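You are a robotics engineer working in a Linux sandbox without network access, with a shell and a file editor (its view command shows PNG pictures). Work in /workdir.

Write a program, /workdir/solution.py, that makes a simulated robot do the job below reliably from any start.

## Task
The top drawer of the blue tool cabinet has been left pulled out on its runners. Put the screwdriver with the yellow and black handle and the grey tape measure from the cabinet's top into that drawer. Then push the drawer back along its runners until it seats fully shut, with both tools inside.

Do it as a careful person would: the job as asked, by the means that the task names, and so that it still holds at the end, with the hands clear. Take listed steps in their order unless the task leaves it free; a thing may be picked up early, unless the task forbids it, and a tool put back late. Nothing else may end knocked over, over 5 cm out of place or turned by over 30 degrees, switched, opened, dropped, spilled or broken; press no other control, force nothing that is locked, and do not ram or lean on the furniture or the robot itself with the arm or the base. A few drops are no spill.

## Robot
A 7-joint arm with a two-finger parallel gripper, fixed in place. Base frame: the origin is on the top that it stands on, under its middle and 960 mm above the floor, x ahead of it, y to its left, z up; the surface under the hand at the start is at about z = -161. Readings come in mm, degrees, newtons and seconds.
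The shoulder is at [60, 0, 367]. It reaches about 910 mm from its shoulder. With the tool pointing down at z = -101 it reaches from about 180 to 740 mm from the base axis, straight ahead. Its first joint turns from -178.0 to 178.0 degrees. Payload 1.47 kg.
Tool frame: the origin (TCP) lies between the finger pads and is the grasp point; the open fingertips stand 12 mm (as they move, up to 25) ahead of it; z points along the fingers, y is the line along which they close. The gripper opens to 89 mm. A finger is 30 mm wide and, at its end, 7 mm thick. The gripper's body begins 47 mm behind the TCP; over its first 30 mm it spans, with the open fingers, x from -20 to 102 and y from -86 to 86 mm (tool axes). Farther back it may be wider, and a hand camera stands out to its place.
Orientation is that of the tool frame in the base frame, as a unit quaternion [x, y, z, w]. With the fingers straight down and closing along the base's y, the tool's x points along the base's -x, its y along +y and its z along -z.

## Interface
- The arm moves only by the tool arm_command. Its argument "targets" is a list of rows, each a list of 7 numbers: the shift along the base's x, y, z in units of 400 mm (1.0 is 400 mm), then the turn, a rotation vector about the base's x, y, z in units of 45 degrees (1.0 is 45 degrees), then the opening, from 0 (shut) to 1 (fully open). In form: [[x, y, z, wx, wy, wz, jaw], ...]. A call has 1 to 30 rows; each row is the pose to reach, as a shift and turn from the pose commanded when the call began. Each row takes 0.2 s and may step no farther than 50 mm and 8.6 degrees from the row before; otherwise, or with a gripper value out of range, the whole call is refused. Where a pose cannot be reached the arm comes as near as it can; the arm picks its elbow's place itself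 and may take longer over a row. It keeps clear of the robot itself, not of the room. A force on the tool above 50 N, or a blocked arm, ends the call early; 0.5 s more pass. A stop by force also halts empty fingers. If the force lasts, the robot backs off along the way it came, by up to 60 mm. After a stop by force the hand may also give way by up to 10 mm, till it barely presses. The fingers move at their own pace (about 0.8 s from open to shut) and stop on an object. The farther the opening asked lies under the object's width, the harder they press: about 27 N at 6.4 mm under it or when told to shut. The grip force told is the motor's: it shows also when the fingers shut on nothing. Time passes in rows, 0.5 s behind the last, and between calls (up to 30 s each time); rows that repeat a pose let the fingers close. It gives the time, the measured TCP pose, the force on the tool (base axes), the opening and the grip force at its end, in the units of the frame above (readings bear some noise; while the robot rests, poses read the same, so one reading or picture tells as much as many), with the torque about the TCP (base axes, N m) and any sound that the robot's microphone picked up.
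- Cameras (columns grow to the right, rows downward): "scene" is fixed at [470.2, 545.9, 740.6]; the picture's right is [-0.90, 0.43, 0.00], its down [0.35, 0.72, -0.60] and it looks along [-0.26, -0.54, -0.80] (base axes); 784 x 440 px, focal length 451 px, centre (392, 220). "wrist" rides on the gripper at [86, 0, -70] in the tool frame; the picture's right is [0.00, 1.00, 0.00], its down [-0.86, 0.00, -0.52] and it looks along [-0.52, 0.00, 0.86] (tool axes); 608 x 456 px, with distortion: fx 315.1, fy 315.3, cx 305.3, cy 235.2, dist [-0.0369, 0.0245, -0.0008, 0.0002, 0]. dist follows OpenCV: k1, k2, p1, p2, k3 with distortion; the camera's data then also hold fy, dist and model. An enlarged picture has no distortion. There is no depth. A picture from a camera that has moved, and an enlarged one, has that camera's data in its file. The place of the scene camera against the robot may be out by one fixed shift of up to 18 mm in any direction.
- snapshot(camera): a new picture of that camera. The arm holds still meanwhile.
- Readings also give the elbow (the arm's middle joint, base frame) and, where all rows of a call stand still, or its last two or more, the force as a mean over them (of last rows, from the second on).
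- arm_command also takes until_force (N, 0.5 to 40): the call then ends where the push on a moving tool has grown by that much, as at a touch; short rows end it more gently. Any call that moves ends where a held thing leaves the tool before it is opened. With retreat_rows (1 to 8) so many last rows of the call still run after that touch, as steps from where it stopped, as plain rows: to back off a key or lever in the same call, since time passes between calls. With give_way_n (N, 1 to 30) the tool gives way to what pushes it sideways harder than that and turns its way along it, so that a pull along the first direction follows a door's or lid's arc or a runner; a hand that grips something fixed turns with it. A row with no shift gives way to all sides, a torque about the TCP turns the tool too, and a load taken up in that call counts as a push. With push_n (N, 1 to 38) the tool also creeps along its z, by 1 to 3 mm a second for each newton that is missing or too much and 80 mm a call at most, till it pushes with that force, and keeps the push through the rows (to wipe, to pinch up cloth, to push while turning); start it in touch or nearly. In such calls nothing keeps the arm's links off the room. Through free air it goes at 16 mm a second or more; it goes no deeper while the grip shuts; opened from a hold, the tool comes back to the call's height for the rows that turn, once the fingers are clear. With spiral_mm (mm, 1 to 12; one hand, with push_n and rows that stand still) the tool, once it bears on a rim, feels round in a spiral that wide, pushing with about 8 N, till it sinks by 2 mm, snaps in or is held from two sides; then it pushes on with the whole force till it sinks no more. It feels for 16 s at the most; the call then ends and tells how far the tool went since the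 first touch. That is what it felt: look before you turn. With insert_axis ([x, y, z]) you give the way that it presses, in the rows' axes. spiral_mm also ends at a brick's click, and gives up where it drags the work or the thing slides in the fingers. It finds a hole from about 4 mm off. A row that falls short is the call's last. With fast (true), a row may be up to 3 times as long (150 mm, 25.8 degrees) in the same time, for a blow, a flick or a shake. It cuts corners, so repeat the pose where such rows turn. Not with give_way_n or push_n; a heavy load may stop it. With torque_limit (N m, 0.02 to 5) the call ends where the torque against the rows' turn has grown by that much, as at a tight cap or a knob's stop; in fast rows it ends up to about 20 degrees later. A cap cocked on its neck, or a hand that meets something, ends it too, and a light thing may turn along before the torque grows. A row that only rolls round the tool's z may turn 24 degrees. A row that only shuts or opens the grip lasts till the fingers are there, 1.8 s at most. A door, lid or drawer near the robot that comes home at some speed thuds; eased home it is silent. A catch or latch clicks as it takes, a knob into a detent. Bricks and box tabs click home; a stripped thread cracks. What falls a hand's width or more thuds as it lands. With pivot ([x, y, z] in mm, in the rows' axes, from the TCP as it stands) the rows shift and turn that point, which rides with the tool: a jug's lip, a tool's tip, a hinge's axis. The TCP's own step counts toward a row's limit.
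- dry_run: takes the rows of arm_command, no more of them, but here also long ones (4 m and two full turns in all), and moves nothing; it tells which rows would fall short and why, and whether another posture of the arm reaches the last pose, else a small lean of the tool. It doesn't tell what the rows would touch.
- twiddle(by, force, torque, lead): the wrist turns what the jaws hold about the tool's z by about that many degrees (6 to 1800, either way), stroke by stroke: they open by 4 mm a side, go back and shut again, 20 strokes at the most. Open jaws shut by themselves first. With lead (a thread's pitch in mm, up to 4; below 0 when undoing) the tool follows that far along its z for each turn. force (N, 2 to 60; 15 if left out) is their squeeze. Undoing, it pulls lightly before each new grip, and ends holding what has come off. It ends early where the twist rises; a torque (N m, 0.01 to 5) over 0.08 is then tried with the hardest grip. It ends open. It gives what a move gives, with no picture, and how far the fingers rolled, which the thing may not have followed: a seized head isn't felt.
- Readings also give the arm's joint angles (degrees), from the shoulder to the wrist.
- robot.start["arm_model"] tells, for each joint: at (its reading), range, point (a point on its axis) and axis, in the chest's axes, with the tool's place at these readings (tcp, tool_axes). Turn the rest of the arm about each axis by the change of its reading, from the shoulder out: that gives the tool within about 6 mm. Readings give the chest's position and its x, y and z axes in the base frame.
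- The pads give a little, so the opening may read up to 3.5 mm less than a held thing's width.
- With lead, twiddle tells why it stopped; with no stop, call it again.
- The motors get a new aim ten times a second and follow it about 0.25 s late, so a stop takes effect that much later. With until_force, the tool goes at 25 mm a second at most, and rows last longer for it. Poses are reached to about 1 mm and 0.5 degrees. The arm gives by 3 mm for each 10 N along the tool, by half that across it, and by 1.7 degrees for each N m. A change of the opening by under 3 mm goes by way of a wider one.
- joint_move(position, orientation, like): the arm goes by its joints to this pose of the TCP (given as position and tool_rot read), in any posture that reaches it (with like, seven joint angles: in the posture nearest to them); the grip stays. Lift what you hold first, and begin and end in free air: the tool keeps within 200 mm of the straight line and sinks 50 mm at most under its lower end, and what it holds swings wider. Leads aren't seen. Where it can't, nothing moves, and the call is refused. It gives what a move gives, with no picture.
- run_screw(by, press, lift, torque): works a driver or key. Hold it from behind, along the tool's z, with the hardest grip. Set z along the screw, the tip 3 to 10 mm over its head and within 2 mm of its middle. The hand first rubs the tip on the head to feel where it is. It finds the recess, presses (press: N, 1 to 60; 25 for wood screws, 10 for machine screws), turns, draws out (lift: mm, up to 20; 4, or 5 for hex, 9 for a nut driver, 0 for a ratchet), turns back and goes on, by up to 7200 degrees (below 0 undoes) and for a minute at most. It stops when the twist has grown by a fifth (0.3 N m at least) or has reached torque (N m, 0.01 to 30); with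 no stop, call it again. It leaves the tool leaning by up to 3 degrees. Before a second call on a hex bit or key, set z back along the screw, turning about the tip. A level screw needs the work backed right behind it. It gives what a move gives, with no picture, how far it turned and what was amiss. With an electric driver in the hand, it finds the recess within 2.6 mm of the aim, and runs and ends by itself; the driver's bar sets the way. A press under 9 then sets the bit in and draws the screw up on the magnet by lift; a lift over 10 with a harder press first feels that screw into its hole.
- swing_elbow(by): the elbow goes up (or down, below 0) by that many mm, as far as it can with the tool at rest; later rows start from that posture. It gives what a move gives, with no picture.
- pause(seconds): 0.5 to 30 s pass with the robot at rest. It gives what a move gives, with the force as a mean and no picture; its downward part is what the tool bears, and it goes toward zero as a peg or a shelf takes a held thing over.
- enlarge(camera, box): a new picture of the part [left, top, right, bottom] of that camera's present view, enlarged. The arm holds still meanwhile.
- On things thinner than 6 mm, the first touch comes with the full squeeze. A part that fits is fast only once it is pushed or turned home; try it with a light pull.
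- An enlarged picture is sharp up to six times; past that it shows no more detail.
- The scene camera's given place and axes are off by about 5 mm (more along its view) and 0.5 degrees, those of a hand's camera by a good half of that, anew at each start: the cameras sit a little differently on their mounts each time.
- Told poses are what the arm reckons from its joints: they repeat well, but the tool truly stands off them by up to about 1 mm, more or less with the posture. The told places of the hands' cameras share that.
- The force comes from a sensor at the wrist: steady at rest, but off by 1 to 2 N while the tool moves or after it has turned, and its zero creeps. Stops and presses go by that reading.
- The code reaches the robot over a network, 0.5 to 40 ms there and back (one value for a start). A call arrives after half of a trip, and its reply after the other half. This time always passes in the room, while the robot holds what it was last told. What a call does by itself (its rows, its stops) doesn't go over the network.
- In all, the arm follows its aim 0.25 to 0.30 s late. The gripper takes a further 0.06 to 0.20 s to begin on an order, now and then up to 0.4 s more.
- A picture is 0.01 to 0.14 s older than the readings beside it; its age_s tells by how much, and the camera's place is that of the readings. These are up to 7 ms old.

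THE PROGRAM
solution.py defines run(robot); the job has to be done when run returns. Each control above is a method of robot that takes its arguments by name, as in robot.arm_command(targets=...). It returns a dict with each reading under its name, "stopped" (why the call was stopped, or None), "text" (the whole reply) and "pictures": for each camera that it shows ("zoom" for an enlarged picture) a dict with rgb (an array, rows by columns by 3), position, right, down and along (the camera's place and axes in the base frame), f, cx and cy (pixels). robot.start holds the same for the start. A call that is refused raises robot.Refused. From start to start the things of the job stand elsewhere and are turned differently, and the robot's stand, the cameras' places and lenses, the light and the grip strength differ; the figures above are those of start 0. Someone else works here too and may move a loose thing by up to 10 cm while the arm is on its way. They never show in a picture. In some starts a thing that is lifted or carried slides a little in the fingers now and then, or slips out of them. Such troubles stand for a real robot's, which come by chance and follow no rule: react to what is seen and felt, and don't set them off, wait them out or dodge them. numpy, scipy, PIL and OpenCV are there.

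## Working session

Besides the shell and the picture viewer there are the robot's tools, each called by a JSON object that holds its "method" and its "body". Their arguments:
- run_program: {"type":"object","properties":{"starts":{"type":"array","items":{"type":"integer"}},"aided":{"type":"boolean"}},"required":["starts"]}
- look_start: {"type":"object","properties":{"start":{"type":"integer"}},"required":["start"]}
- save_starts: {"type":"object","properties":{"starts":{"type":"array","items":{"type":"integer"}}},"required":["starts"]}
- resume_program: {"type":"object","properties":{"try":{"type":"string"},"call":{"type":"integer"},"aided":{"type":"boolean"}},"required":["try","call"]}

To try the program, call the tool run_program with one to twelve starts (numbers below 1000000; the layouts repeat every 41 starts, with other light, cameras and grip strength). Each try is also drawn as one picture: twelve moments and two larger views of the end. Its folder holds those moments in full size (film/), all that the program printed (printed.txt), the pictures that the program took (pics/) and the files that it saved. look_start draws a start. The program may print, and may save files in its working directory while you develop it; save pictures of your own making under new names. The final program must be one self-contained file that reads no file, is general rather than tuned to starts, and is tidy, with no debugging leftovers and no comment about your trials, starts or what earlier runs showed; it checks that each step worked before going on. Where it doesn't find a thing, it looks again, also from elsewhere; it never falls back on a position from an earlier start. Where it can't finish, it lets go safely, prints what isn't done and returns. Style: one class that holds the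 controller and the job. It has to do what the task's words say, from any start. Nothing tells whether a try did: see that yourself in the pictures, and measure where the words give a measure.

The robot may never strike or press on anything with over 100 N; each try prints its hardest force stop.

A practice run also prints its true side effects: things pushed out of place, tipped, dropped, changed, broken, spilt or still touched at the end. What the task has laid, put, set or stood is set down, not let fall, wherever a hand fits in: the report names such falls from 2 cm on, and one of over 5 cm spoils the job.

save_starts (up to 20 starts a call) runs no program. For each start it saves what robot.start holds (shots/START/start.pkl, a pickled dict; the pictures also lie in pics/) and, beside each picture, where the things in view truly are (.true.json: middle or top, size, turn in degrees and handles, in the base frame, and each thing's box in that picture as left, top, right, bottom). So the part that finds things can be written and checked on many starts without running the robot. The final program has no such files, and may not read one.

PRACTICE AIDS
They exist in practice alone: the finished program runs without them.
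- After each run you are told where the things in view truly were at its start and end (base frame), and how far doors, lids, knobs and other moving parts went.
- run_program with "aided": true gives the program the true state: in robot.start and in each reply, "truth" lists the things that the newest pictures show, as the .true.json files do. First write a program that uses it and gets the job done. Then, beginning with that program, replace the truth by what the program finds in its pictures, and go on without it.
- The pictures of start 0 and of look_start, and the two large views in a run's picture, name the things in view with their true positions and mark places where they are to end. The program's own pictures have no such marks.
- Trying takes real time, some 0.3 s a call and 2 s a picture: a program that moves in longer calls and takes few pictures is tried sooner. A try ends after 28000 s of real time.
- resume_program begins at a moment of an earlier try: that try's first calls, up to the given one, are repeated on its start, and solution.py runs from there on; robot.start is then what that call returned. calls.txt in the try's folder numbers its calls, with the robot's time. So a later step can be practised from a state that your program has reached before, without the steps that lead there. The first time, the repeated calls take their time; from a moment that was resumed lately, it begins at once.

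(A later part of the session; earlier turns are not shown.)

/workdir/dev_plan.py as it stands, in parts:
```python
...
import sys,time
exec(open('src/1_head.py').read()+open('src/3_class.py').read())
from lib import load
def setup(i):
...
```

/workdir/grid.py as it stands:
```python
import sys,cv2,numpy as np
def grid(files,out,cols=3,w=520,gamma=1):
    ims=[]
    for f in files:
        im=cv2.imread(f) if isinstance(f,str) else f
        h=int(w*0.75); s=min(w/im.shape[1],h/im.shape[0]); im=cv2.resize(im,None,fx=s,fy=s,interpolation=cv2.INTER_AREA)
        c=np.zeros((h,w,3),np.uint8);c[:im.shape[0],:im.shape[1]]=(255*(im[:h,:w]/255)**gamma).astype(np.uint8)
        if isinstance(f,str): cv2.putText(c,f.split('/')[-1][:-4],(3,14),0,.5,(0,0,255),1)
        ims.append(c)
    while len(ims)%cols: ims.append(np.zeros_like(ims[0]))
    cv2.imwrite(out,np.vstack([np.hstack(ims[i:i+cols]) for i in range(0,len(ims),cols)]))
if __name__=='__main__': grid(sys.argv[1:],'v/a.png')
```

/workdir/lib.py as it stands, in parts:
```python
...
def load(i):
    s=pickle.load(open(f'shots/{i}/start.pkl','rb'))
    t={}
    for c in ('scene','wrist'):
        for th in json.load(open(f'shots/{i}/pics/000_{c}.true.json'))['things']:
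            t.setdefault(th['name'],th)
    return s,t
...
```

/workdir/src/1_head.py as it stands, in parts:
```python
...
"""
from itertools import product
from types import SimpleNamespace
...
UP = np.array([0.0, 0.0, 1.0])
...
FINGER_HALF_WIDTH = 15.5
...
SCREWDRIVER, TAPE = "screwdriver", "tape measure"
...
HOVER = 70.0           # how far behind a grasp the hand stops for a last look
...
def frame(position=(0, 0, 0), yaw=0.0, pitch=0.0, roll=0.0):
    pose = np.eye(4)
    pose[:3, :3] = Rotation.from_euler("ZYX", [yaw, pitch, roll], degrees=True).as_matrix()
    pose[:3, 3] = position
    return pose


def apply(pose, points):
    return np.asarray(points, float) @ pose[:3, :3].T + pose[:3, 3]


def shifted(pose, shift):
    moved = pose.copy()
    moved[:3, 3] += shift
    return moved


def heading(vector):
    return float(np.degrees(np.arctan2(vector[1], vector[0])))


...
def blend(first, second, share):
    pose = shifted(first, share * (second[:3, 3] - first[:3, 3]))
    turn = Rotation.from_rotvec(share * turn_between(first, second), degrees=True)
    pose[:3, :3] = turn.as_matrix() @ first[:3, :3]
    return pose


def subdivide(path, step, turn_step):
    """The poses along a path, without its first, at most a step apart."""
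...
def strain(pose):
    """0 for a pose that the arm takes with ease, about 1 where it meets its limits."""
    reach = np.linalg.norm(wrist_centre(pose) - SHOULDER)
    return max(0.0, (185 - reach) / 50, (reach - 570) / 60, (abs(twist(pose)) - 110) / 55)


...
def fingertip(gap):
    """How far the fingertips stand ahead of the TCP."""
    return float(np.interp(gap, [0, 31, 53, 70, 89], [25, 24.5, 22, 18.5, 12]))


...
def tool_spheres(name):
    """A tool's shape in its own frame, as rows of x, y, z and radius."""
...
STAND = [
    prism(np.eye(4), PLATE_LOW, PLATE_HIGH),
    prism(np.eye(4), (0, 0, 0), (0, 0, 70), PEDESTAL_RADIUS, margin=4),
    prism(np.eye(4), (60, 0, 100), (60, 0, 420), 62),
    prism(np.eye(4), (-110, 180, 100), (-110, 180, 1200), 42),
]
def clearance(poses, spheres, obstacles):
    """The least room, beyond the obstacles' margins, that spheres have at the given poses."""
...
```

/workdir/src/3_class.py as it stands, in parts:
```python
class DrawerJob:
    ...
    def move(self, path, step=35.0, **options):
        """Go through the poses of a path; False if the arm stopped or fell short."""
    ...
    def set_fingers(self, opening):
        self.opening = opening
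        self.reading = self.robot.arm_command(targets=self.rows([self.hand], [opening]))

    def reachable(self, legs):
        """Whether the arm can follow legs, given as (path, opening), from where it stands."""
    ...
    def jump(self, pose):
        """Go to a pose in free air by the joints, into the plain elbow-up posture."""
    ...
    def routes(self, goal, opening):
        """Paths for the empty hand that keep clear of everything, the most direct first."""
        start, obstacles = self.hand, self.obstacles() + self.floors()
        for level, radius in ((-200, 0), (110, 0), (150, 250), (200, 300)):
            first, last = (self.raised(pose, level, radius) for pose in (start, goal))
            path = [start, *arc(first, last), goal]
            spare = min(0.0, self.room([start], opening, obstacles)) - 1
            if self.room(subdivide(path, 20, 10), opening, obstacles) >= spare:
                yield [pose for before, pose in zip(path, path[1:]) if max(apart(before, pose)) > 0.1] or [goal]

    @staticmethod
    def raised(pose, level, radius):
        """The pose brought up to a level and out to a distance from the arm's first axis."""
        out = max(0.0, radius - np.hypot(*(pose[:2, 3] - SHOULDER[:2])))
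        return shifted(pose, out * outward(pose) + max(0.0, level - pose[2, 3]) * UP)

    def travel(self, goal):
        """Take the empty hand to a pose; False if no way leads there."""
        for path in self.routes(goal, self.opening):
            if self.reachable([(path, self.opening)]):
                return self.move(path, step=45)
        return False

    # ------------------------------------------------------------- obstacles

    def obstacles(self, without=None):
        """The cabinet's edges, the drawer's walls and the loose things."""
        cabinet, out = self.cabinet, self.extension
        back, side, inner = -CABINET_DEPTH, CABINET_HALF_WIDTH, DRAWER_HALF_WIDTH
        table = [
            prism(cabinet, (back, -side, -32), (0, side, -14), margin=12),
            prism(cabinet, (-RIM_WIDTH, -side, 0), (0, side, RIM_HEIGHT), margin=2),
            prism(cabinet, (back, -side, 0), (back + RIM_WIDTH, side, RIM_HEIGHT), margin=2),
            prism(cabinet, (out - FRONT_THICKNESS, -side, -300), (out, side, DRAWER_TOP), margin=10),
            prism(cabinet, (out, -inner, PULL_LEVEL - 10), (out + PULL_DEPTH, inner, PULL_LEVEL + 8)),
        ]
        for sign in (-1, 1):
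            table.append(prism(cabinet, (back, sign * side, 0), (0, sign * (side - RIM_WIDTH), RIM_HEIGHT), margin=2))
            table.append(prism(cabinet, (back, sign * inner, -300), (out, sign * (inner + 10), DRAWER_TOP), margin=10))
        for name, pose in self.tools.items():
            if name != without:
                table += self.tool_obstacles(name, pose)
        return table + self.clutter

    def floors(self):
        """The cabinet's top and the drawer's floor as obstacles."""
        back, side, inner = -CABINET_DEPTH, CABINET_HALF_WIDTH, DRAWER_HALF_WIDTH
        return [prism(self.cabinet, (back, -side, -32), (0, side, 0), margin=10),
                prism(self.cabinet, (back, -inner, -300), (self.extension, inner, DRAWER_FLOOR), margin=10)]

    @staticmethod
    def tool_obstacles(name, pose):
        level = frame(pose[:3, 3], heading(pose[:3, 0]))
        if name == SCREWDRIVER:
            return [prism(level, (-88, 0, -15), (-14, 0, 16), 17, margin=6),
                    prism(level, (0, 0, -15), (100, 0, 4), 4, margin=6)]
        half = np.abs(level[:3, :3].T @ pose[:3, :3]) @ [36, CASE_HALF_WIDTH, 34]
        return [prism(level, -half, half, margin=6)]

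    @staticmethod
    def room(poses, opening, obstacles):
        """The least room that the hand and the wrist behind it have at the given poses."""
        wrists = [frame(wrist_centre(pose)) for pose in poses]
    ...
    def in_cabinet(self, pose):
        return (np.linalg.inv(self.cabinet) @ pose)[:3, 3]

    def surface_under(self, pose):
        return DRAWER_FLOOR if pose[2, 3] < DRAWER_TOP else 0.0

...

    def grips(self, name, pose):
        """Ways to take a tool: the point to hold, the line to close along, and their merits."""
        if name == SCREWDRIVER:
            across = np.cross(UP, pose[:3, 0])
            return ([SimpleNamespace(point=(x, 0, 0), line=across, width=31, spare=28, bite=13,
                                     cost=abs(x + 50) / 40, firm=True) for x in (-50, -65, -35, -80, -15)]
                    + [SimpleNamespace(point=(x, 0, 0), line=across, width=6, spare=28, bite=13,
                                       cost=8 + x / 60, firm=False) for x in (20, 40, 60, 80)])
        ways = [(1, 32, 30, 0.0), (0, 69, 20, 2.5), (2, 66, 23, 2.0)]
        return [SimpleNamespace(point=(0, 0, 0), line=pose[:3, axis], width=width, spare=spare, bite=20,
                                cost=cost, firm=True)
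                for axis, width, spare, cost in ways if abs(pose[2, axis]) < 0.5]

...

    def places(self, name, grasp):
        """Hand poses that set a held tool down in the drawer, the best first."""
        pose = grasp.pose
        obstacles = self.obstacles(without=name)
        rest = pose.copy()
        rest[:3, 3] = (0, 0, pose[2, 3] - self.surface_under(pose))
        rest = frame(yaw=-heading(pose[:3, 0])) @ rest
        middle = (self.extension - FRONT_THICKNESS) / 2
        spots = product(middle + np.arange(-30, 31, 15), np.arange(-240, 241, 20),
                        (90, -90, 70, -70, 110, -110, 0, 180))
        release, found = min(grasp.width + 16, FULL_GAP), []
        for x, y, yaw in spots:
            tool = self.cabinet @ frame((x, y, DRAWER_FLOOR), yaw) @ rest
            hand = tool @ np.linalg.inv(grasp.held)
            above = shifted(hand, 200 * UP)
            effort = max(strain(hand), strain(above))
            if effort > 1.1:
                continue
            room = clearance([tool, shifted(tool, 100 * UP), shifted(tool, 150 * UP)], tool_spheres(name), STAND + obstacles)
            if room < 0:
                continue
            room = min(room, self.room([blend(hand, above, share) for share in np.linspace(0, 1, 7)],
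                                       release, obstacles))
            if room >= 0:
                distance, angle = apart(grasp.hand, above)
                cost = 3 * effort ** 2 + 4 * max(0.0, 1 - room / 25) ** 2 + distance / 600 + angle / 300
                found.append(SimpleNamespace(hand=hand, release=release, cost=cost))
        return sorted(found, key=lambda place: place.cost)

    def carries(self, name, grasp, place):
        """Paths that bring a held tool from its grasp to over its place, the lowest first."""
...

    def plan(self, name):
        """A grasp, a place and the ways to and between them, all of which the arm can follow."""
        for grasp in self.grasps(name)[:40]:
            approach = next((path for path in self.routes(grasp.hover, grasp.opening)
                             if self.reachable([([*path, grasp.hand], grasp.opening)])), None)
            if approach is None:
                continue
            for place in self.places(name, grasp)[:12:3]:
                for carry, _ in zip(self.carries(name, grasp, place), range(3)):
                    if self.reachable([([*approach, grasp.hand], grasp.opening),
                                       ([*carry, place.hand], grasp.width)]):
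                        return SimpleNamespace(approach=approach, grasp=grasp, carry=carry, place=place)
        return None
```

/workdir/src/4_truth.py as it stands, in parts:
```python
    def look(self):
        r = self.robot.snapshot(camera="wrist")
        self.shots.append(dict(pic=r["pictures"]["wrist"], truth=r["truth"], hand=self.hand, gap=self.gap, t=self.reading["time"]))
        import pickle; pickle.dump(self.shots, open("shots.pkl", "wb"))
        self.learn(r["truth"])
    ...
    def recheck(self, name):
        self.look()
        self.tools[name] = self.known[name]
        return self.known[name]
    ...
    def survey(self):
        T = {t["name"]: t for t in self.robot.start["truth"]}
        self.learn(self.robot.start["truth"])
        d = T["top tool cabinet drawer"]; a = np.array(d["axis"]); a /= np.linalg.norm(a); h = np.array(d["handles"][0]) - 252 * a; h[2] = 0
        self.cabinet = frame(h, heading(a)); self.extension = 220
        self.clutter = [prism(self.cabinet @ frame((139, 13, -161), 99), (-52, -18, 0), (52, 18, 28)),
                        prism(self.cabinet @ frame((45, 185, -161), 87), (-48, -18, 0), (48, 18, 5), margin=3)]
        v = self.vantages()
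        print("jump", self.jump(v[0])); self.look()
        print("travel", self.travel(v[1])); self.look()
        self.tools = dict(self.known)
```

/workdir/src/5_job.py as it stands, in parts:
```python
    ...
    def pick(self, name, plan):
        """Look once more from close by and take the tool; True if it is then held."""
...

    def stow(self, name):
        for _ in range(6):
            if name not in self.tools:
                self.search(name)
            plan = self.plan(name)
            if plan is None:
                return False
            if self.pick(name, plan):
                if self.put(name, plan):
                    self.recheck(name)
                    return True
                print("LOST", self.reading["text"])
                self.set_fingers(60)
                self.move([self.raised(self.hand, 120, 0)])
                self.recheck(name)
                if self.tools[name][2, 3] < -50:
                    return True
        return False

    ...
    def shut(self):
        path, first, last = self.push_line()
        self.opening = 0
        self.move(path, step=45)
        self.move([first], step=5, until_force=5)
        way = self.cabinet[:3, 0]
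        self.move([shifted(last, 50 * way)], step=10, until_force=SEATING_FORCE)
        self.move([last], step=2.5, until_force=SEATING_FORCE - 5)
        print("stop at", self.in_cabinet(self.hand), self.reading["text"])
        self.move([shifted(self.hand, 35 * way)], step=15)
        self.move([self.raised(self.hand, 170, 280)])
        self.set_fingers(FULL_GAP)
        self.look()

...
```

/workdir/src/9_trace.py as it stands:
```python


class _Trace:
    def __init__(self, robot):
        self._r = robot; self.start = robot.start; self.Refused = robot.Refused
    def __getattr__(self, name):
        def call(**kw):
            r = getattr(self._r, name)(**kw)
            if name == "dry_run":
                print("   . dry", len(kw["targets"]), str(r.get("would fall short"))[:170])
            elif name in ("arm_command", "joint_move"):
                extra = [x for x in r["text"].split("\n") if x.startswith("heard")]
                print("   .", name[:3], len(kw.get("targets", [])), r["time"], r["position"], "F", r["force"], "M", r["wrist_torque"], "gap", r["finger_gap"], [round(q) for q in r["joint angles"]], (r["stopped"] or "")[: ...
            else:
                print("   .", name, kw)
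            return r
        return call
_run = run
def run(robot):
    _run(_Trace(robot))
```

View /workdir/runs/007_start1/film.png

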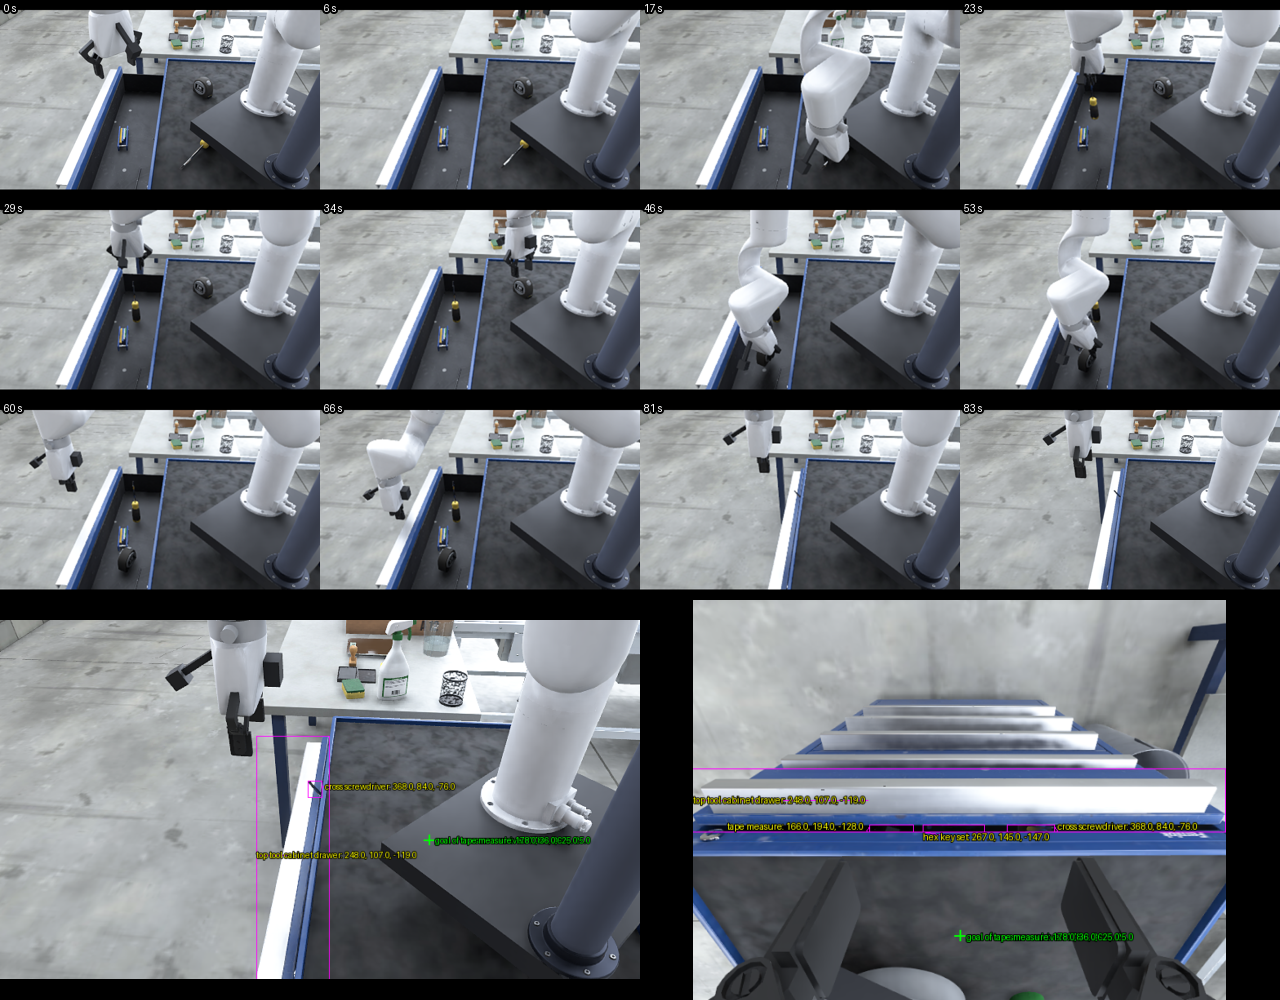

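```bash
cd /workdir; cat > shots.py <<'E'
import pickle,sys,numpy as np,cv2
from grid import grid
def show(run,idx=None,cols=4,w=390):
    S=pickle.load(open(f'runs/{run}/shots.pkl','rb'))
    ims=[]
    for k,s in enumerate(S):
        if idx and k not in idx: continue
        im=s['pic']['rgb'][...,::-1].copy();cv2.putText(im,f"{k} t{s['t']} g{s['gap']}",(5,22),0,.8,(0,0,255),2);ims.append(im)
    grid(ims,'v/a.png',cols,w,0.8)
if __name__=='__main__': show(sys.argv[1],list(map(int,sys.argv[2:])))
E
python3 - <<'E'
import pickle
for r in ('007_start22','007_start25','007_start7','007_start37','006_start19'):
    print(r)
    for k,s in enumerate(pickle.load(open(f'runs/{r}/shots.pkl','rb'))):
        if s['gap']<75 and s['gap']>1 and k>2: print('  ',k,s['t'],s['gap'],s['hand'][:3,3],[(t['name'][:5],t['centre'],t['yaw'],t['tilt']) for t in s['truth'] if t['name'] in('cross screwdriver','tape measure') and abs(t['centre'][0]-s['hand'][0,3])+abs(t['centre'][1]-s['hand'][1,3])<80])
E
python3 shots.py 007_start22 7 8 9 10 11 12 13 14
```

```text
007_start22
   3 16.4 33.2 [161.4 453.6  26.9] [('cross', [144.0, 407.0, 15.0], -111.0, 1)]
   4 17.7 33.2 [162.3 453.5  72.6] [('cross', [144.0, 407.0, 61.0], -111.0, 1)]
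   5 21.7 33.2 [351.8  90.5  72.6] [('cross', [352.0, 41.0, 61.0], -90.0, 0)]
   6 31.5 47.1 [352.1  90.5  72.8] [('cross', [353.0, 41.0, -146.0], -90.0, 0)]
   8 40.9 71.9 [ 27.6 261.5  32.4] [('tape ', [27.0, 262.0, 33.0], -175.0, 0)]
   9 45.0 59.5 [ 25.8 262.2 120.5] [('tape ', [27.0, 260.0, 33.0], -177.0, 1)]
   11 53.0 71.9 [ 27.2 260.1  31.2] [('tape ', [27.0, 260.0, 33.0], -177.0, 1)]
   12 54.4 71.9 [ 26.6 259.5  77.4] [('tape ', [26.0, 259.0, 80.0], -176.0, 1)]
   13 57.6 71.9 [352.7 299.7  76.3] [('tape ', [352.0, 300.0, 78.0], -179.0, 0)]
007_start25
   3 13.5 33.6 [425.7  31.9  27.7] [('cross', [381.0, 55.0, 15.0], 153.0, 1)]
   4 14.7 33.6 [425.5  32.3  72.6] [('cross', [381.0, 55.0, 60.0], 153.0, 1)]
   5 17.1 33.6 [367.4 255.1  73.1] [('cross', [320.0, 238.0, 61.0], -160.0, 0)]
   6 27.0 47.6 [367.4 253.7  73.3] [('cross', [320.0, 237.0, -146.0], -160.0, 0)]
   8 37.9 71.9 [ 126.  -195.4   31.1] [('tape ', [126.0, -196.0, 33.0], -148.0, 1)]
   9 39.3 71.9 [ 125.5 -195.9   77.1] [('tape ', [126.0, -196.0, 80.0], -148.0, 1)]
   10 45.8 71.9 [319.6 281.6  76.3] [('cross', [320.0, 237.0, -146.0], -160.0, 0), ('tape ', [320.0, 281.0, 79.0], -160.0, 1)]
007_start7
   3 18.4 27.2 [209.4 -68.6  31.9] [('cross', [213.0, -62.0, 15.0], 62.0, 1)]
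   4 19.7 27.2 [209.2 -68.6  77.2] [('cross', [213.0, -62.0, 61.0], 62.0, 1)]
   5 22.7 27.2 [ 402.5 -316.9   76.4] [('cross', [402.0, -310.0, 60.0], 92.0, 1)]
   6 32.4 46.2 [ 401.7 -317.5   76. ] [('cross', [402.0, -310.0, -146.0], 91.0, 0)]
   7 35.8 62.6 [  54.7 -317.   107.5] [('tape ', [54.0, -317.0, 33.0], 49.0, 1)]
   8 41.8 32.0 [  53.6 -316.4   36.8] [('tape ', [53.0, -317.0, 33.0], 49.0, 0)]
   9 43.2 32.0 [  54.2 -316.1   83.2] [('tape ', [54.0, -317.0, 80.0], 49.0, 1)]
   10 47.5 32.0 [402.6 -31.1  82.5] [('tape ', [403.0, -32.0, 79.0], 70.0, 0)]
   11 57.8 47.6 [402.4 -29.3  82.4] [('tape ', [403.0, -31.0, -128.0], 70.0, 1)]
   12 62.5 47.6 [ 360.1 -170.1  300.2] []
007_start37
   3 14.2 33.6 [ 267.8 -328.2   27.7] [('cross', [275.0, -378.0, 15.0], -82.0, 0)]
   4 15.4 33.6 [ 267.6 -328.2   72.5] [('cross', [274.0, -378.0, 60.0], -83.0, 0)]
   5 17.5 33.1 [ 453.  -310.9   72.2] [('cross', [453.0, -361.0, 60.0], -90.0, 2)]
   6 27.4 47.3 [ 452.9 -309.6   72.4] [('cross', [452.0, -360.0, -146.0], -90.0, 0)]
   7 31.6 61.9 [214.3 -96.2 100.6] [('tape ', [184.0, -93.0, 33.0], -6.0, 1)]
   8 37.1 31.9 [185.4 -93.9  37.2] [('tape ', [184.0, -93.0, 33.0], -6.0, 0)]
   9 38.3 31.9 [186.  -92.   81.6] [('tape ', [184.0, -92.0, 78.0], -6.0, 1)]
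   10 42.0 31.9 [452.2 -79.   81.7] [('tape ', [452.0, -80.0, 75.0], 90.0, 2)]
   11 51.7 47.5 [452.7 -77.5  81.7] [('tape ', [453.0, -80.0, -128.0], 90.0, 1)]
   12 55.3 47.5 [ 410.2 -220.5  300.8] []
006_start19
   3 16.1 27.3 [225.6 -41.3  32.4] [('cross', [229.0, -35.0, 15.0], 63.0, 1)]
   4 17.4 27.3 [226.5 -41.4  76.9] [('cross', [230.0, -35.0, 60.0], 63.0, 1)]
   5 20.4 27.3 [508.3  59.6  75.5] [('cross', [503.0, 64.0, 59.0], 136.0, 1)]
   6 30.4 47.3 [507.8  59.7  76.8] [('cross', [504.0, 64.0, -146.0], 136.0, 0)]
   7 34.7 62.4 [ 246.6 -195.6  107.2] [('tape ', [246.0, -196.0, 33.0], 41.0, 1)]
   8 40.0 32.0 [ 246.3 -195.7   38.2] [('tape ', [247.0, -196.0, 33.0], 41.0, 0)]
   9 41.4 32.0 [ 246.  -195.2   81.8] [('tape ', [246.0, -196.0, 77.0], 41.0, 1)]
   10 46.1 32.0 [305.2 262.7  82.5] [('tape ', [305.0, 263.0, 78.0], 115.0, 1)]
   11 56.2 47.6 [304.9 262.9  82.1] [('tape ', [305.0, 263.0, -128.0], 115.0, 1)]
   12 59.3 47.6 [374.6 134.4 300.8] []
```

View /workdir/v/a.png

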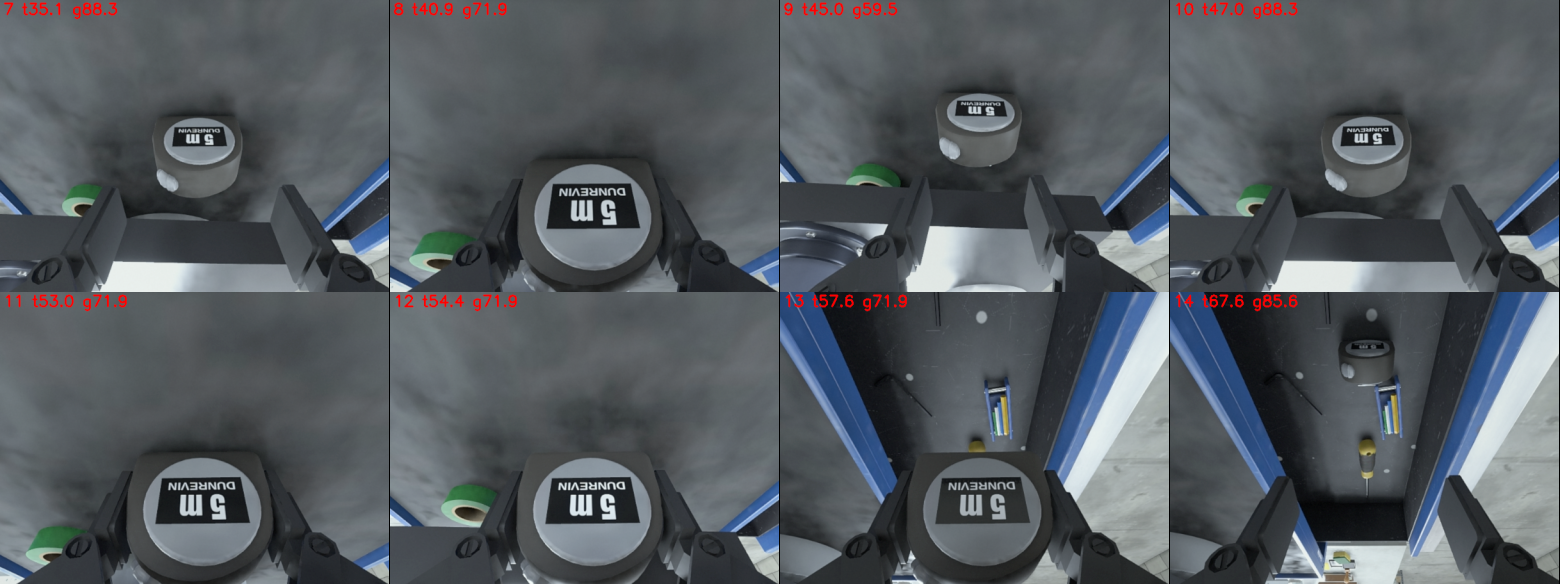

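```bash
cd /workdir/src; python3 - <<'E'
s=open('3_class.py').read()
a=s.index('    def grips(self'); b=s.index('    def places(')
s=s[:a]+'''    @staticmethod
    def grips(name, pose):
        """Ways to take a tool: a point, a line to close along, and whether it can be carried so."""
        if name == SCREWDRIVER:
            across = np.cross(UP, pose[:3, 0])
            handle = [(x, 31, abs(x + 42) / 30, True) for x in (-42, -55, -28, -68, -15)]
            weak = [(-85, 31, 2.0, False)] + [(x, 6, 1 + x / 60, False) for x in (20, 40, 60, 80)]
            return [SimpleNamespace(point=(x, 0, 0), line=across, width=width, spare=28, bite=13,
                                    cost=cost, firm=firm) for x, width, cost, firm in handle + weak]
        ways = [(1, 32, 30, 0.0), (0, 72, 17, 3.0), (2, 67, 22, 2.0)]
        return [SimpleNamespace(point=(0, 0, 0), line=pose[:3, axis], width=width, spare=spare, bite=20,
                                cost=cost, firm=True)
                for axis, width, spare, cost in ways if abs(pose[2, axis]) < 0.5]

    def grasps(self, name, pose, firm=True):
        """The hand poses that take a tool without touching anything else, the best first."""
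        obstacles, floor, found = self.obstacles(without=name), self.surface_under(pose), []
        grips = [grip for grip in self.grips(name, pose) if grip.firm or not firm]
        steepest = 36 if firm else 60
        for grip, flip, pitch, roll in product(grips, (-90, 90), range(-steepest, steepest + 1, 12),
                                               range(-12, 13, 6)):
            opening = grip.width + grip.spare
            centre, yaw = apply(pose, grip.point), heading(grip.line) + flip
            hand = frame(centre, yaw, roll=180 + roll) @ frame(pitch=pitch)
            hand = hand @ frame((0, 0, grip.bite - fingertip(grip.width)))
            lowest = min(apply(hand, (x, y * (gap / 2 + 7), fingertip(gap)))[2] for gap in (opening, grip.width)
                         for x in (-FINGER_HALF_WIDTH, FINGER_HALF_WIDTH) for y in (-1, 1))
            back = max(0.0, (floor + 3 - lowest) / -hand[2, 2])
            hand = hand @ frame((0, 0, -back))
            hover = hand @ frame((0, 0, -HOVER))
            effort = max(strain(hand), strain(hover))
            if grip.bite - back < 5 or effort > 1.3:
                continue
            room = self.room([blend(hand, hover, share) for share in (0, 0.3, 0.6, 1)], opening, obstacles)
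            if room < 0:
                continue
            # Closing rolls the tool into line with the pads.
            rolled = frame(centre, yaw, roll=roll) @ np.linalg.inv(frame(centre, yaw)) @ pose
            cost = (grip.cost + (pitch / 24) ** 2 + (roll / 9) ** 2 + 3 * effort ** 2
                    + 2 * max(0.0, 1 - room / 14))
            found.append(SimpleNamespace(hand=hand, hover=hover, opening=opening, width=grip.width, cost=cost,
                                         held=np.linalg.inv(hand) @ rolled, pose=pose))
        return sorted(found, key=lambda grasp: grasp.cost)

'''+s[b:]
a=s.index('    def plan(self')
s=s[:a]+'''    def approaches(self, grasps):
        """The grasps that the arm can get to, each with the way there."""
        for grasp in grasps:
            for path in self.routes(grasp.hover, grasp.opening):
                if self.reachable([([*path, grasp.hand], grasp.opening)]):
                    yield grasp, path
                    break

    def plan_transfer(self, name):
        """A grasp, a place in the drawer and the ways to and between them."""
        for grasp, approach in self.approaches(self.grasps(name, self.tools[name])[:25]):
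            for place in self.places(name, grasp)[:12:3]:
                for carry in islice(self.carries(name, grasp, place), 3):
                    if self.reachable([([*approach, grasp.hand], grasp.opening),
                                       ([*carry, place.hand], grasp.width)]):
                        return SimpleNamespace(approach=approach, grasp=grasp, carry=carry, place=place)
        return None

    def plan_slide(self, name):
        """A way to slide a tool that cannot be taken well to where it can."""
        pose, obstacles = self.tools[name], self.obstacles(without=name)
        spheres = tool_spheres(name)
        spare = min(0.0, clearance([pose], spheres, STAND + obstacles)) - 1
        slides = []
        for length, turn in product((50, 90, 130, 180), range(0, 360, 30)):
            shift = apply(frame(yaw=heading(pose[:3, 0]) + turn), (length, 0, 0))
            path = subdivide([pose, shifted(pose, shift)], 10, 10)
            if (clearance(path, spheres, STAND + obstacles) >= spare
                    and clearance(path[-1:], spheres, STAND + obstacles) >= 0):
                grasps = self.grasps(name, path[-1])
                if grasps:
                    slides.append((grasps[0].cost + length / 80, shift))
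        slides.sort(key=lambda slide: slide[0])
        for grasp, approach in self.approaches(self.grasps(name, pose, firm=False)[:25] if slides else []):
            for _, shift in slides[:6]:
                path = subdivide([grasp.hand, shifted(grasp.hand, shift)], 20, 10)
                if (self.room(path, grasp.opening, obstacles) >= 0
                        and self.reachable([([*approach, grasp.hand], grasp.opening), (path, grasp.width)])):
                    return SimpleNamespace(approach=approach, grasp=grasp, shift=shift)
        return None
'''
open('3_class.py','w').write(s)
s=open('1_head.py').read().replace("from itertools import product","from itertools import islice, product");open('1_head.py','w').write(s)
s=open('5_job.py').read()
s=s.replace('''            plan = self.plan(name)
            if plan is None:
                return False
            if self.pick''','''            plan = self.plan_transfer(name)
            if plan is None:
                plan = self.plan_slide(name)
                if plan is None:
                    return False
                if self.pick(name, plan):
                    self.slide(name, plan)
                    self.recheck(name)
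            elif self.pick''')
s=s.replace('''    def stow(''','''    def slide(self, name, plan):
        """Slide the held tool along its surface and let go of it there."""
        grasp = plan.grasp
        self.move([shifted(self.hand, plan.shift)], step=10, until_force=8)
        self.tools[name] = shifted(grasp.pose, self.hand[:3, 3] - grasp.hand[:3, 3])
        self.set_fingers(grasp.opening)
        self.move([self.hand @ frame((0, 0, -HOVER))], step=20)

    def stow(''')
s=s.replace('print("LOST", self.reading["text"])','print("LOST", name, self.reading["time"], self.reading["position"], self.reading["stopped"]); self.look()')
s=s.replace('''print("stop at", self.in_cabinet(self.hand), self.reading["text"])''','''print("stop at", self.in_cabinet(self.hand))''')
open('5_job.py','w').write(s)
s=open('9_trace.py').read().replace('print("   .','_log("   .').replace("class _Trace","def _log(*a):\n    with open('trace.txt', 'a') as f: print(*a, file=f)\nclass _Trace");open('9_trace.py','w').write(s)
s=open('4_truth.py').read().replace('print("jump", self.jump(v[0]))','self.jump(v[0])').replace('print("travel", self.travel(v[1]))','self.travel(v[1])');open('4_truth.py','w').write(s)
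E
cat 1_head.py 3_class.py 4_truth.py 5_job.py 9_trace.py > ../solution.py; cd ..; python3 - <<'E'
from dev_plan import *
for i in (1,28):
    J=setup(i);t0=time.time();print(J.plan_transfer(SCREWDRIVER));P=J.plan_slide(SCREWDRIVER);print(P.shift,P.grasp.held[:3,3],P.grasp.width,time.time()-t0)
E
```

```text
None
[-12.52557909  89.12412619   0.        ] [-5.86888560e+01 -2.84217094e-14  2.78932965e+01] 6 2.9357550144195557
None
[129.50531075  11.33024656   0.        ] [-7.82518081e+01  1.13686838e-13  3.20515303e+01] 6 3.410688638687134
```

{"method": "run_program", "body": {"starts": [1,28,0,2,6,10,12,13,16,20,24,40], "aided": true}}

```text
start 1: the program ran to its end; ended at 100 s after 65 calls; force stops 0; side effects: none; picture: runs/008_start1/film.png
truly, at the start (base frame, mm): cross screwdriver middle [105.0, 190.0, 15.0], turned 98.0 degrees; top tool cabinet drawer middle [388.0, 247.0, -119.0], slid to 220.0 (shut 0.0, open 375.0); tape measure middle [281.0, 0.0, 33.0], turned 180.0 degrees; hex key set middle [407.0, 285.0, -147.0], turned 144.0 degrees; hex key middle [217.0, 337.0, -159.0], turned 132.0 degrees; hex key middle [287.0, 186.0, -159.0], turned 168.0 degrees
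truly, at the end (base frame, mm): top tool cabinet drawer middle [233.0, 91.0, -119.0], slid to -0.0 (shut 0.0, open 375.0)
truly, parts that move: top tool cabinet drawer slides from 0 (shut) to 375 (open) mm: 220 at the start, -0 to 220 on the way, -0 at the end; second tool cabinet drawer slides from 0 (shut) to 375 (open) mm: 0 at the start, 0 to 0 on the way, 0 at the end
screwdriver True
LOST tape measure 67.3 [304.1, 331.2, 26.2] stopped in row 4: the held thing left the tool; the commanded pose is now the measured one
tape measure True
stop at [ 49.41390719  -0.07071068 -46.5       ]

start 28: the program ran to its end; ended at 99 s after 65 calls; force stops 0; side effects: none; picture: runs/008_start28/film.png
truly, at the start (base frame, mm): cross screwdriver middle [71.0, 281.0, 15.0], turned 5.0 degrees; top tool cabinet drawer middle [200.0, 449.0, -119.0], slid to 220.0 (shut 0.0, open 375.0); tape measure middle [286.0, 172.0, 33.0], turned -115.0 degrees; hex key middle [15.0, 392.0, -159.0], turned 177.0 degrees
truly, at the end (base frame, mm): top tool cabinet drawer middle [200.0, 229.0, -119.0], slid to -0.0 (shut 0.0, open 375.0)
truly, parts that move: top tool cabinet drawer slides from 0 (shut) to 375 (open) mm: 220 at the start, -0 to 220 on the way, -0 at the end
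screwdriver True
tape measure True
stop at [ 49.8  59.9 -46.6]

start 0: the program ran to its end; ended at 86 s after 55 calls; force stops 0; side effects: none; picture: runs/008_start0/film.png
truly, at the start (base frame, mm): cross screwdriver middle [218.0, 208.0, 15.0], turned -30.0 degrees; top tool cabinet drawer middle [459.0, 176.0, -119.0], slid to 220.0 (shut 0.0, open 375.0); tape measure middle [354.0, -95.0, 33.0], turned 10.0 degrees; hex key set middle [478.0, 214.0, -147.0], turned 144.0 degrees; insulating tape middle [218.0, -218.0, 10.0], turned 135.0 degrees; hex key middle [358.0, 115.0, -159.0], turned 168.0 degrees
truly, at the end (base frame, mm): top tool cabinet drawer middle [303.0, 21.0, -119.0], slid to -0.0 (shut 0.0, open 375.0)
truly, parts that move: top tool cabinet drawer slides from 0 (shut) to 375 (open) mm: 220 at the start, -0 to 220 on the way, -0 at the end
screwdriver True
tape measure True
stop at [ 51.11096346  -0.35355339 -47.3       ]

start 2: the program ran to its end; ended at 93 s after 55 calls; force stops 0; side effects: none; picture: runs/008_start2/film.png
truly, at the start (base frame, mm): cross screwdriver middle [225.0, -232.0, 15.0], turned 41.0 degrees; top tool cabinet drawer middle [449.0, -200.0, -119.0], slid to 220.0 (shut 0.0, open 375.0); tape measure middle [71.0, -276.0, 33.0], turned 38.0 degrees
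truly, at the end (base frame, mm): top tool cabinet drawer middle [229.0, -200.0, -119.0], slid to -0.0 (shut 0.0, open 375.0)
truly, parts that move: top tool cabinet drawer slides from 0 (shut) to 375 (open) mm: 220 at the start, -0 to 220 on the way, -0 at the end
screwdriver True
tape measure True
stop at [ 49.7  -0.1 -46. ]

start 6: the program ran to its end; ended at 80 s after 54 calls; force stops 0; side effects: none; picture: runs/008_start6/film.png
truly, at the start (base frame, mm): cross screwdriver middle [177.0, -273.0, 15.0], turned 80.0 degrees; top tool cabinet drawer middle [349.0, -100.0, -119.0], slid to 220.0 (shut 0.0, open 375.0); tape measure middle [217.0, -108.0, 33.0], turned 99.0 degrees
truly, at the end (base frame, mm): top tool cabinet drawer middle [129.0, -100.0, -119.0], slid to -0.0 (shut 0.0, open 375.0)
truly, parts that move: top tool cabinet drawer slides from 0 (shut) to 375 (open) mm: 220 at the start, -0 to 220 on the way, -0 at the end
screwdriver True
tape measure True
stop at [ 48.7   0.  -46.2]

start 10: the program ran to its end; ended at 95 s after 58 calls; force stops 0; side effects: none; picture: runs/008_start10/film.png
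truly, at the start (base frame, mm): cross screwdriver middle [216.0, -188.0, 15.0], turned 147.0 degrees; top tool cabinet drawer middle [318.0, 35.0, -119.0], slid to 220.0 (shut 0.0, open 375.0); tape measure middle [-37.0, -261.0, 33.0], turned 1.0 degrees; hex key set middle [336.0, 73.0, -147.0], turned 144.0 degrees
truly, at the end (base frame, mm): top tool cabinet drawer middle [162.0, -121.0, -119.0], slid to -0.0 (shut 0.0, open 375.0)
truly, parts that move: top tool cabinet drawer slides from 0 (shut) to 375 (open) mm: 220 at the start, -0 to 220 on the way, -0 at the end
screwdriver True
tape measure True
stop at [ 49.34319651   0.70710678 -47.4       ]

start 12: the program ran to its end; ended at 86 s after 54 calls; force stops 0; side effects: none; picture: runs/008_start12/film.png
truly, at the start (base frame, mm): cross screwdriver middle [347.0, -14.0, 15.0], turned -142.0 degrees; top tool cabinet drawer middle [200.0, -249.0, -119.0], slid to 220.0 (shut 0.0, open 375.0); tape measure middle [218.0, 31.0, 33.0], turned 96.0 degrees
truly, at the end (base frame, mm): top tool cabinet drawer middle [200.0, -29.0, -119.0], slid to -0.0 (shut 0.0, open 375.0)
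truly, parts that move: top tool cabinet drawer slides from 0 (shut) to 375 (open) mm: 220 at the start, -0 to 220 on the way, -0 at the end
screwdriver True
tape measure True
stop at [ 49.3   0.5 -45.9]

start 13: the program ran to its end; ended at 96 s after 67 calls; force stops 0; side effects: none; picture: runs/008_start13/film.png
truly, at the start (base frame, mm): cross screwdriver middle [449.0, -120.0, 15.0], turned 54.0 degrees; top tool cabinet drawer middle [459.0, 176.0, -119.0], slid to 220.0 (shut 0.0, open 375.0); tape measure middle [299.0, 3.0, 33.0], turned 170.0 degrees; hex key set middle [478.0, 214.0, -147.0], turned 144.0 degrees; hex key middle [358.0, 115.0, -159.0], turned 168.0 degrees
truly, at the end (base frame, mm): top tool cabinet drawer middle [303.0, 21.0, -119.0], slid to -0.0 (shut 0.0, open 375.0)
truly, parts that move: top tool cabinet drawer slides from 0 (shut) to 375 (open) mm: 220 at the start, -0 to 220 on the way, -0 at the end
The screwdriver was not caught; looking again.
The screwdriver is not where it was seen before; planning anew.
screwdriver True
tape measure True
stop at [ 49.48461787   0.28284271 -46.2       ]

start 16: the program ran to its end; ended at 100 s after 69 calls; force stops 0; side effects: none; picture: runs/008_start16/film.png
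truly, at the start (base frame, mm): cross screwdriver middle [355.0, 3.0, 15.0], turned -58.0 degrees; top tool cabinet drawer middle [200.0, -249.0, -119.0], slid to 220.0 (shut 0.0, open 375.0); tape measure middle [244.0, 82.0, 33.0], turned 84.0 degrees
truly, at the end (base frame, mm): top tool cabinet drawer middle [200.0, -29.0, -119.0], slid to -0.0 (shut 0.0, open 375.0)
truly, parts that move: top tool cabinet drawer slides from 0 (shut) to 375 (open) mm: 220 at the start, -0 to 220 on the way, -0 at the end; second tool cabinet drawer slides from 0 (shut) to 375 (open) mm: 0 at the start, 0 to 0 on the way, 0 at the end
LOST screwdriver 19.5 [315.7, -92.0, 72.3] stopped in row 8: the held thing left the tool; the commanded pose is now the measured one
screwdriver True
tape measure True
stop at [ 48.9  -0.3 -46.4]

start 20: the program ran to its end; ended at 95 s after 58 calls; force stops 0; side effects: none; picture: runs/008_start20/film.png
truly, at the start (base frame, mm): cross screwdriver middle [354.0, -30.0, 15.0], turned -9.0 degrees; top tool cabinet drawer middle [200.0, 249.0, -119.0], slid to 220.0 (shut 0.0, open 375.0); tape measure middle [149.0, -224.0, 33.0], turned -151.0 degrees; hex key set middle [186.0, 289.0, -147.0], turned -171.0 degrees; hex key middle [15.0, 192.0, -159.0], turned 177.0 degrees
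truly, at the end (base frame, mm): top tool cabinet drawer middle [200.0, 29.0, -119.0], slid to -0.0 (shut 0.0, open 375.0)
truly, parts that move: top tool cabinet drawer slides from 0 (shut) to 375 (open) mm: 220 at the start, -0 to 220 on the way, -0 at the end
screwdriver True
tape measure True
stop at [ 49.3 -30.2 -47.8]

start 24: the program ran to its end; ended at 84 s after 55 calls; force stops 0; side effects: none; picture: runs/008_start24/film.png
truly, at the start (base frame, mm): cross screwdriver middle [206.0, 236.0, 15.0], turned 0.0 degrees; top tool cabinet drawer middle [200.0, 449.0, -119.0], slid to 220.0 (shut 0.0, open 375.0); tape measure middle [489.0, 194.0, 33.0], turned -171.0 degrees; insulating tape middle [491.0, 0.0, 10.0], turned 180.0 degrees
truly, at the end (base frame, mm): top tool cabinet drawer middle [200.0, 229.0, -119.0], slid to -0.0 (shut 0.0, open 375.0)
truly, parts that move: top tool cabinet drawer slides from 0 (shut) to 375 (open) mm: 220 at the start, -0 to 220 on the way, -0 at the end
screwdriver True
tape measure True
stop at [ 49.9  59.6 -48.4]

start 40: the program ran to its end; ended at 98 s after 67 calls; force stops 0; side effects: none; picture: runs/008_start40/film.png
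truly, at the start (base frame, mm): cross screwdriver middle [146.0, -209.0, 15.0], turned 77.0 degrees; top tool cabinet drawer middle [449.0, -200.0, -119.0], slid to 220.0 (shut 0.0, open 375.0); tape measure middle [243.0, -269.0, 33.0], turned 39.0 degrees
truly, at the end (base frame, mm): top tool cabinet drawer middle [229.0, -200.0, -119.0], slid to -0.0 (shut 0.0, open 375.0)
truly, parts that move: top tool cabinet drawer slides from 0 (shut) to 375 (open) mm: 220 at the start, -0 to 220 on the way, -0 at the end
The screwdriver was not caught; looking again.
The screwdriver is not where it was seen before; planning anew.
screwdriver True
tape measure True
stop at [ 49.6  -0.1 -46. ]
```

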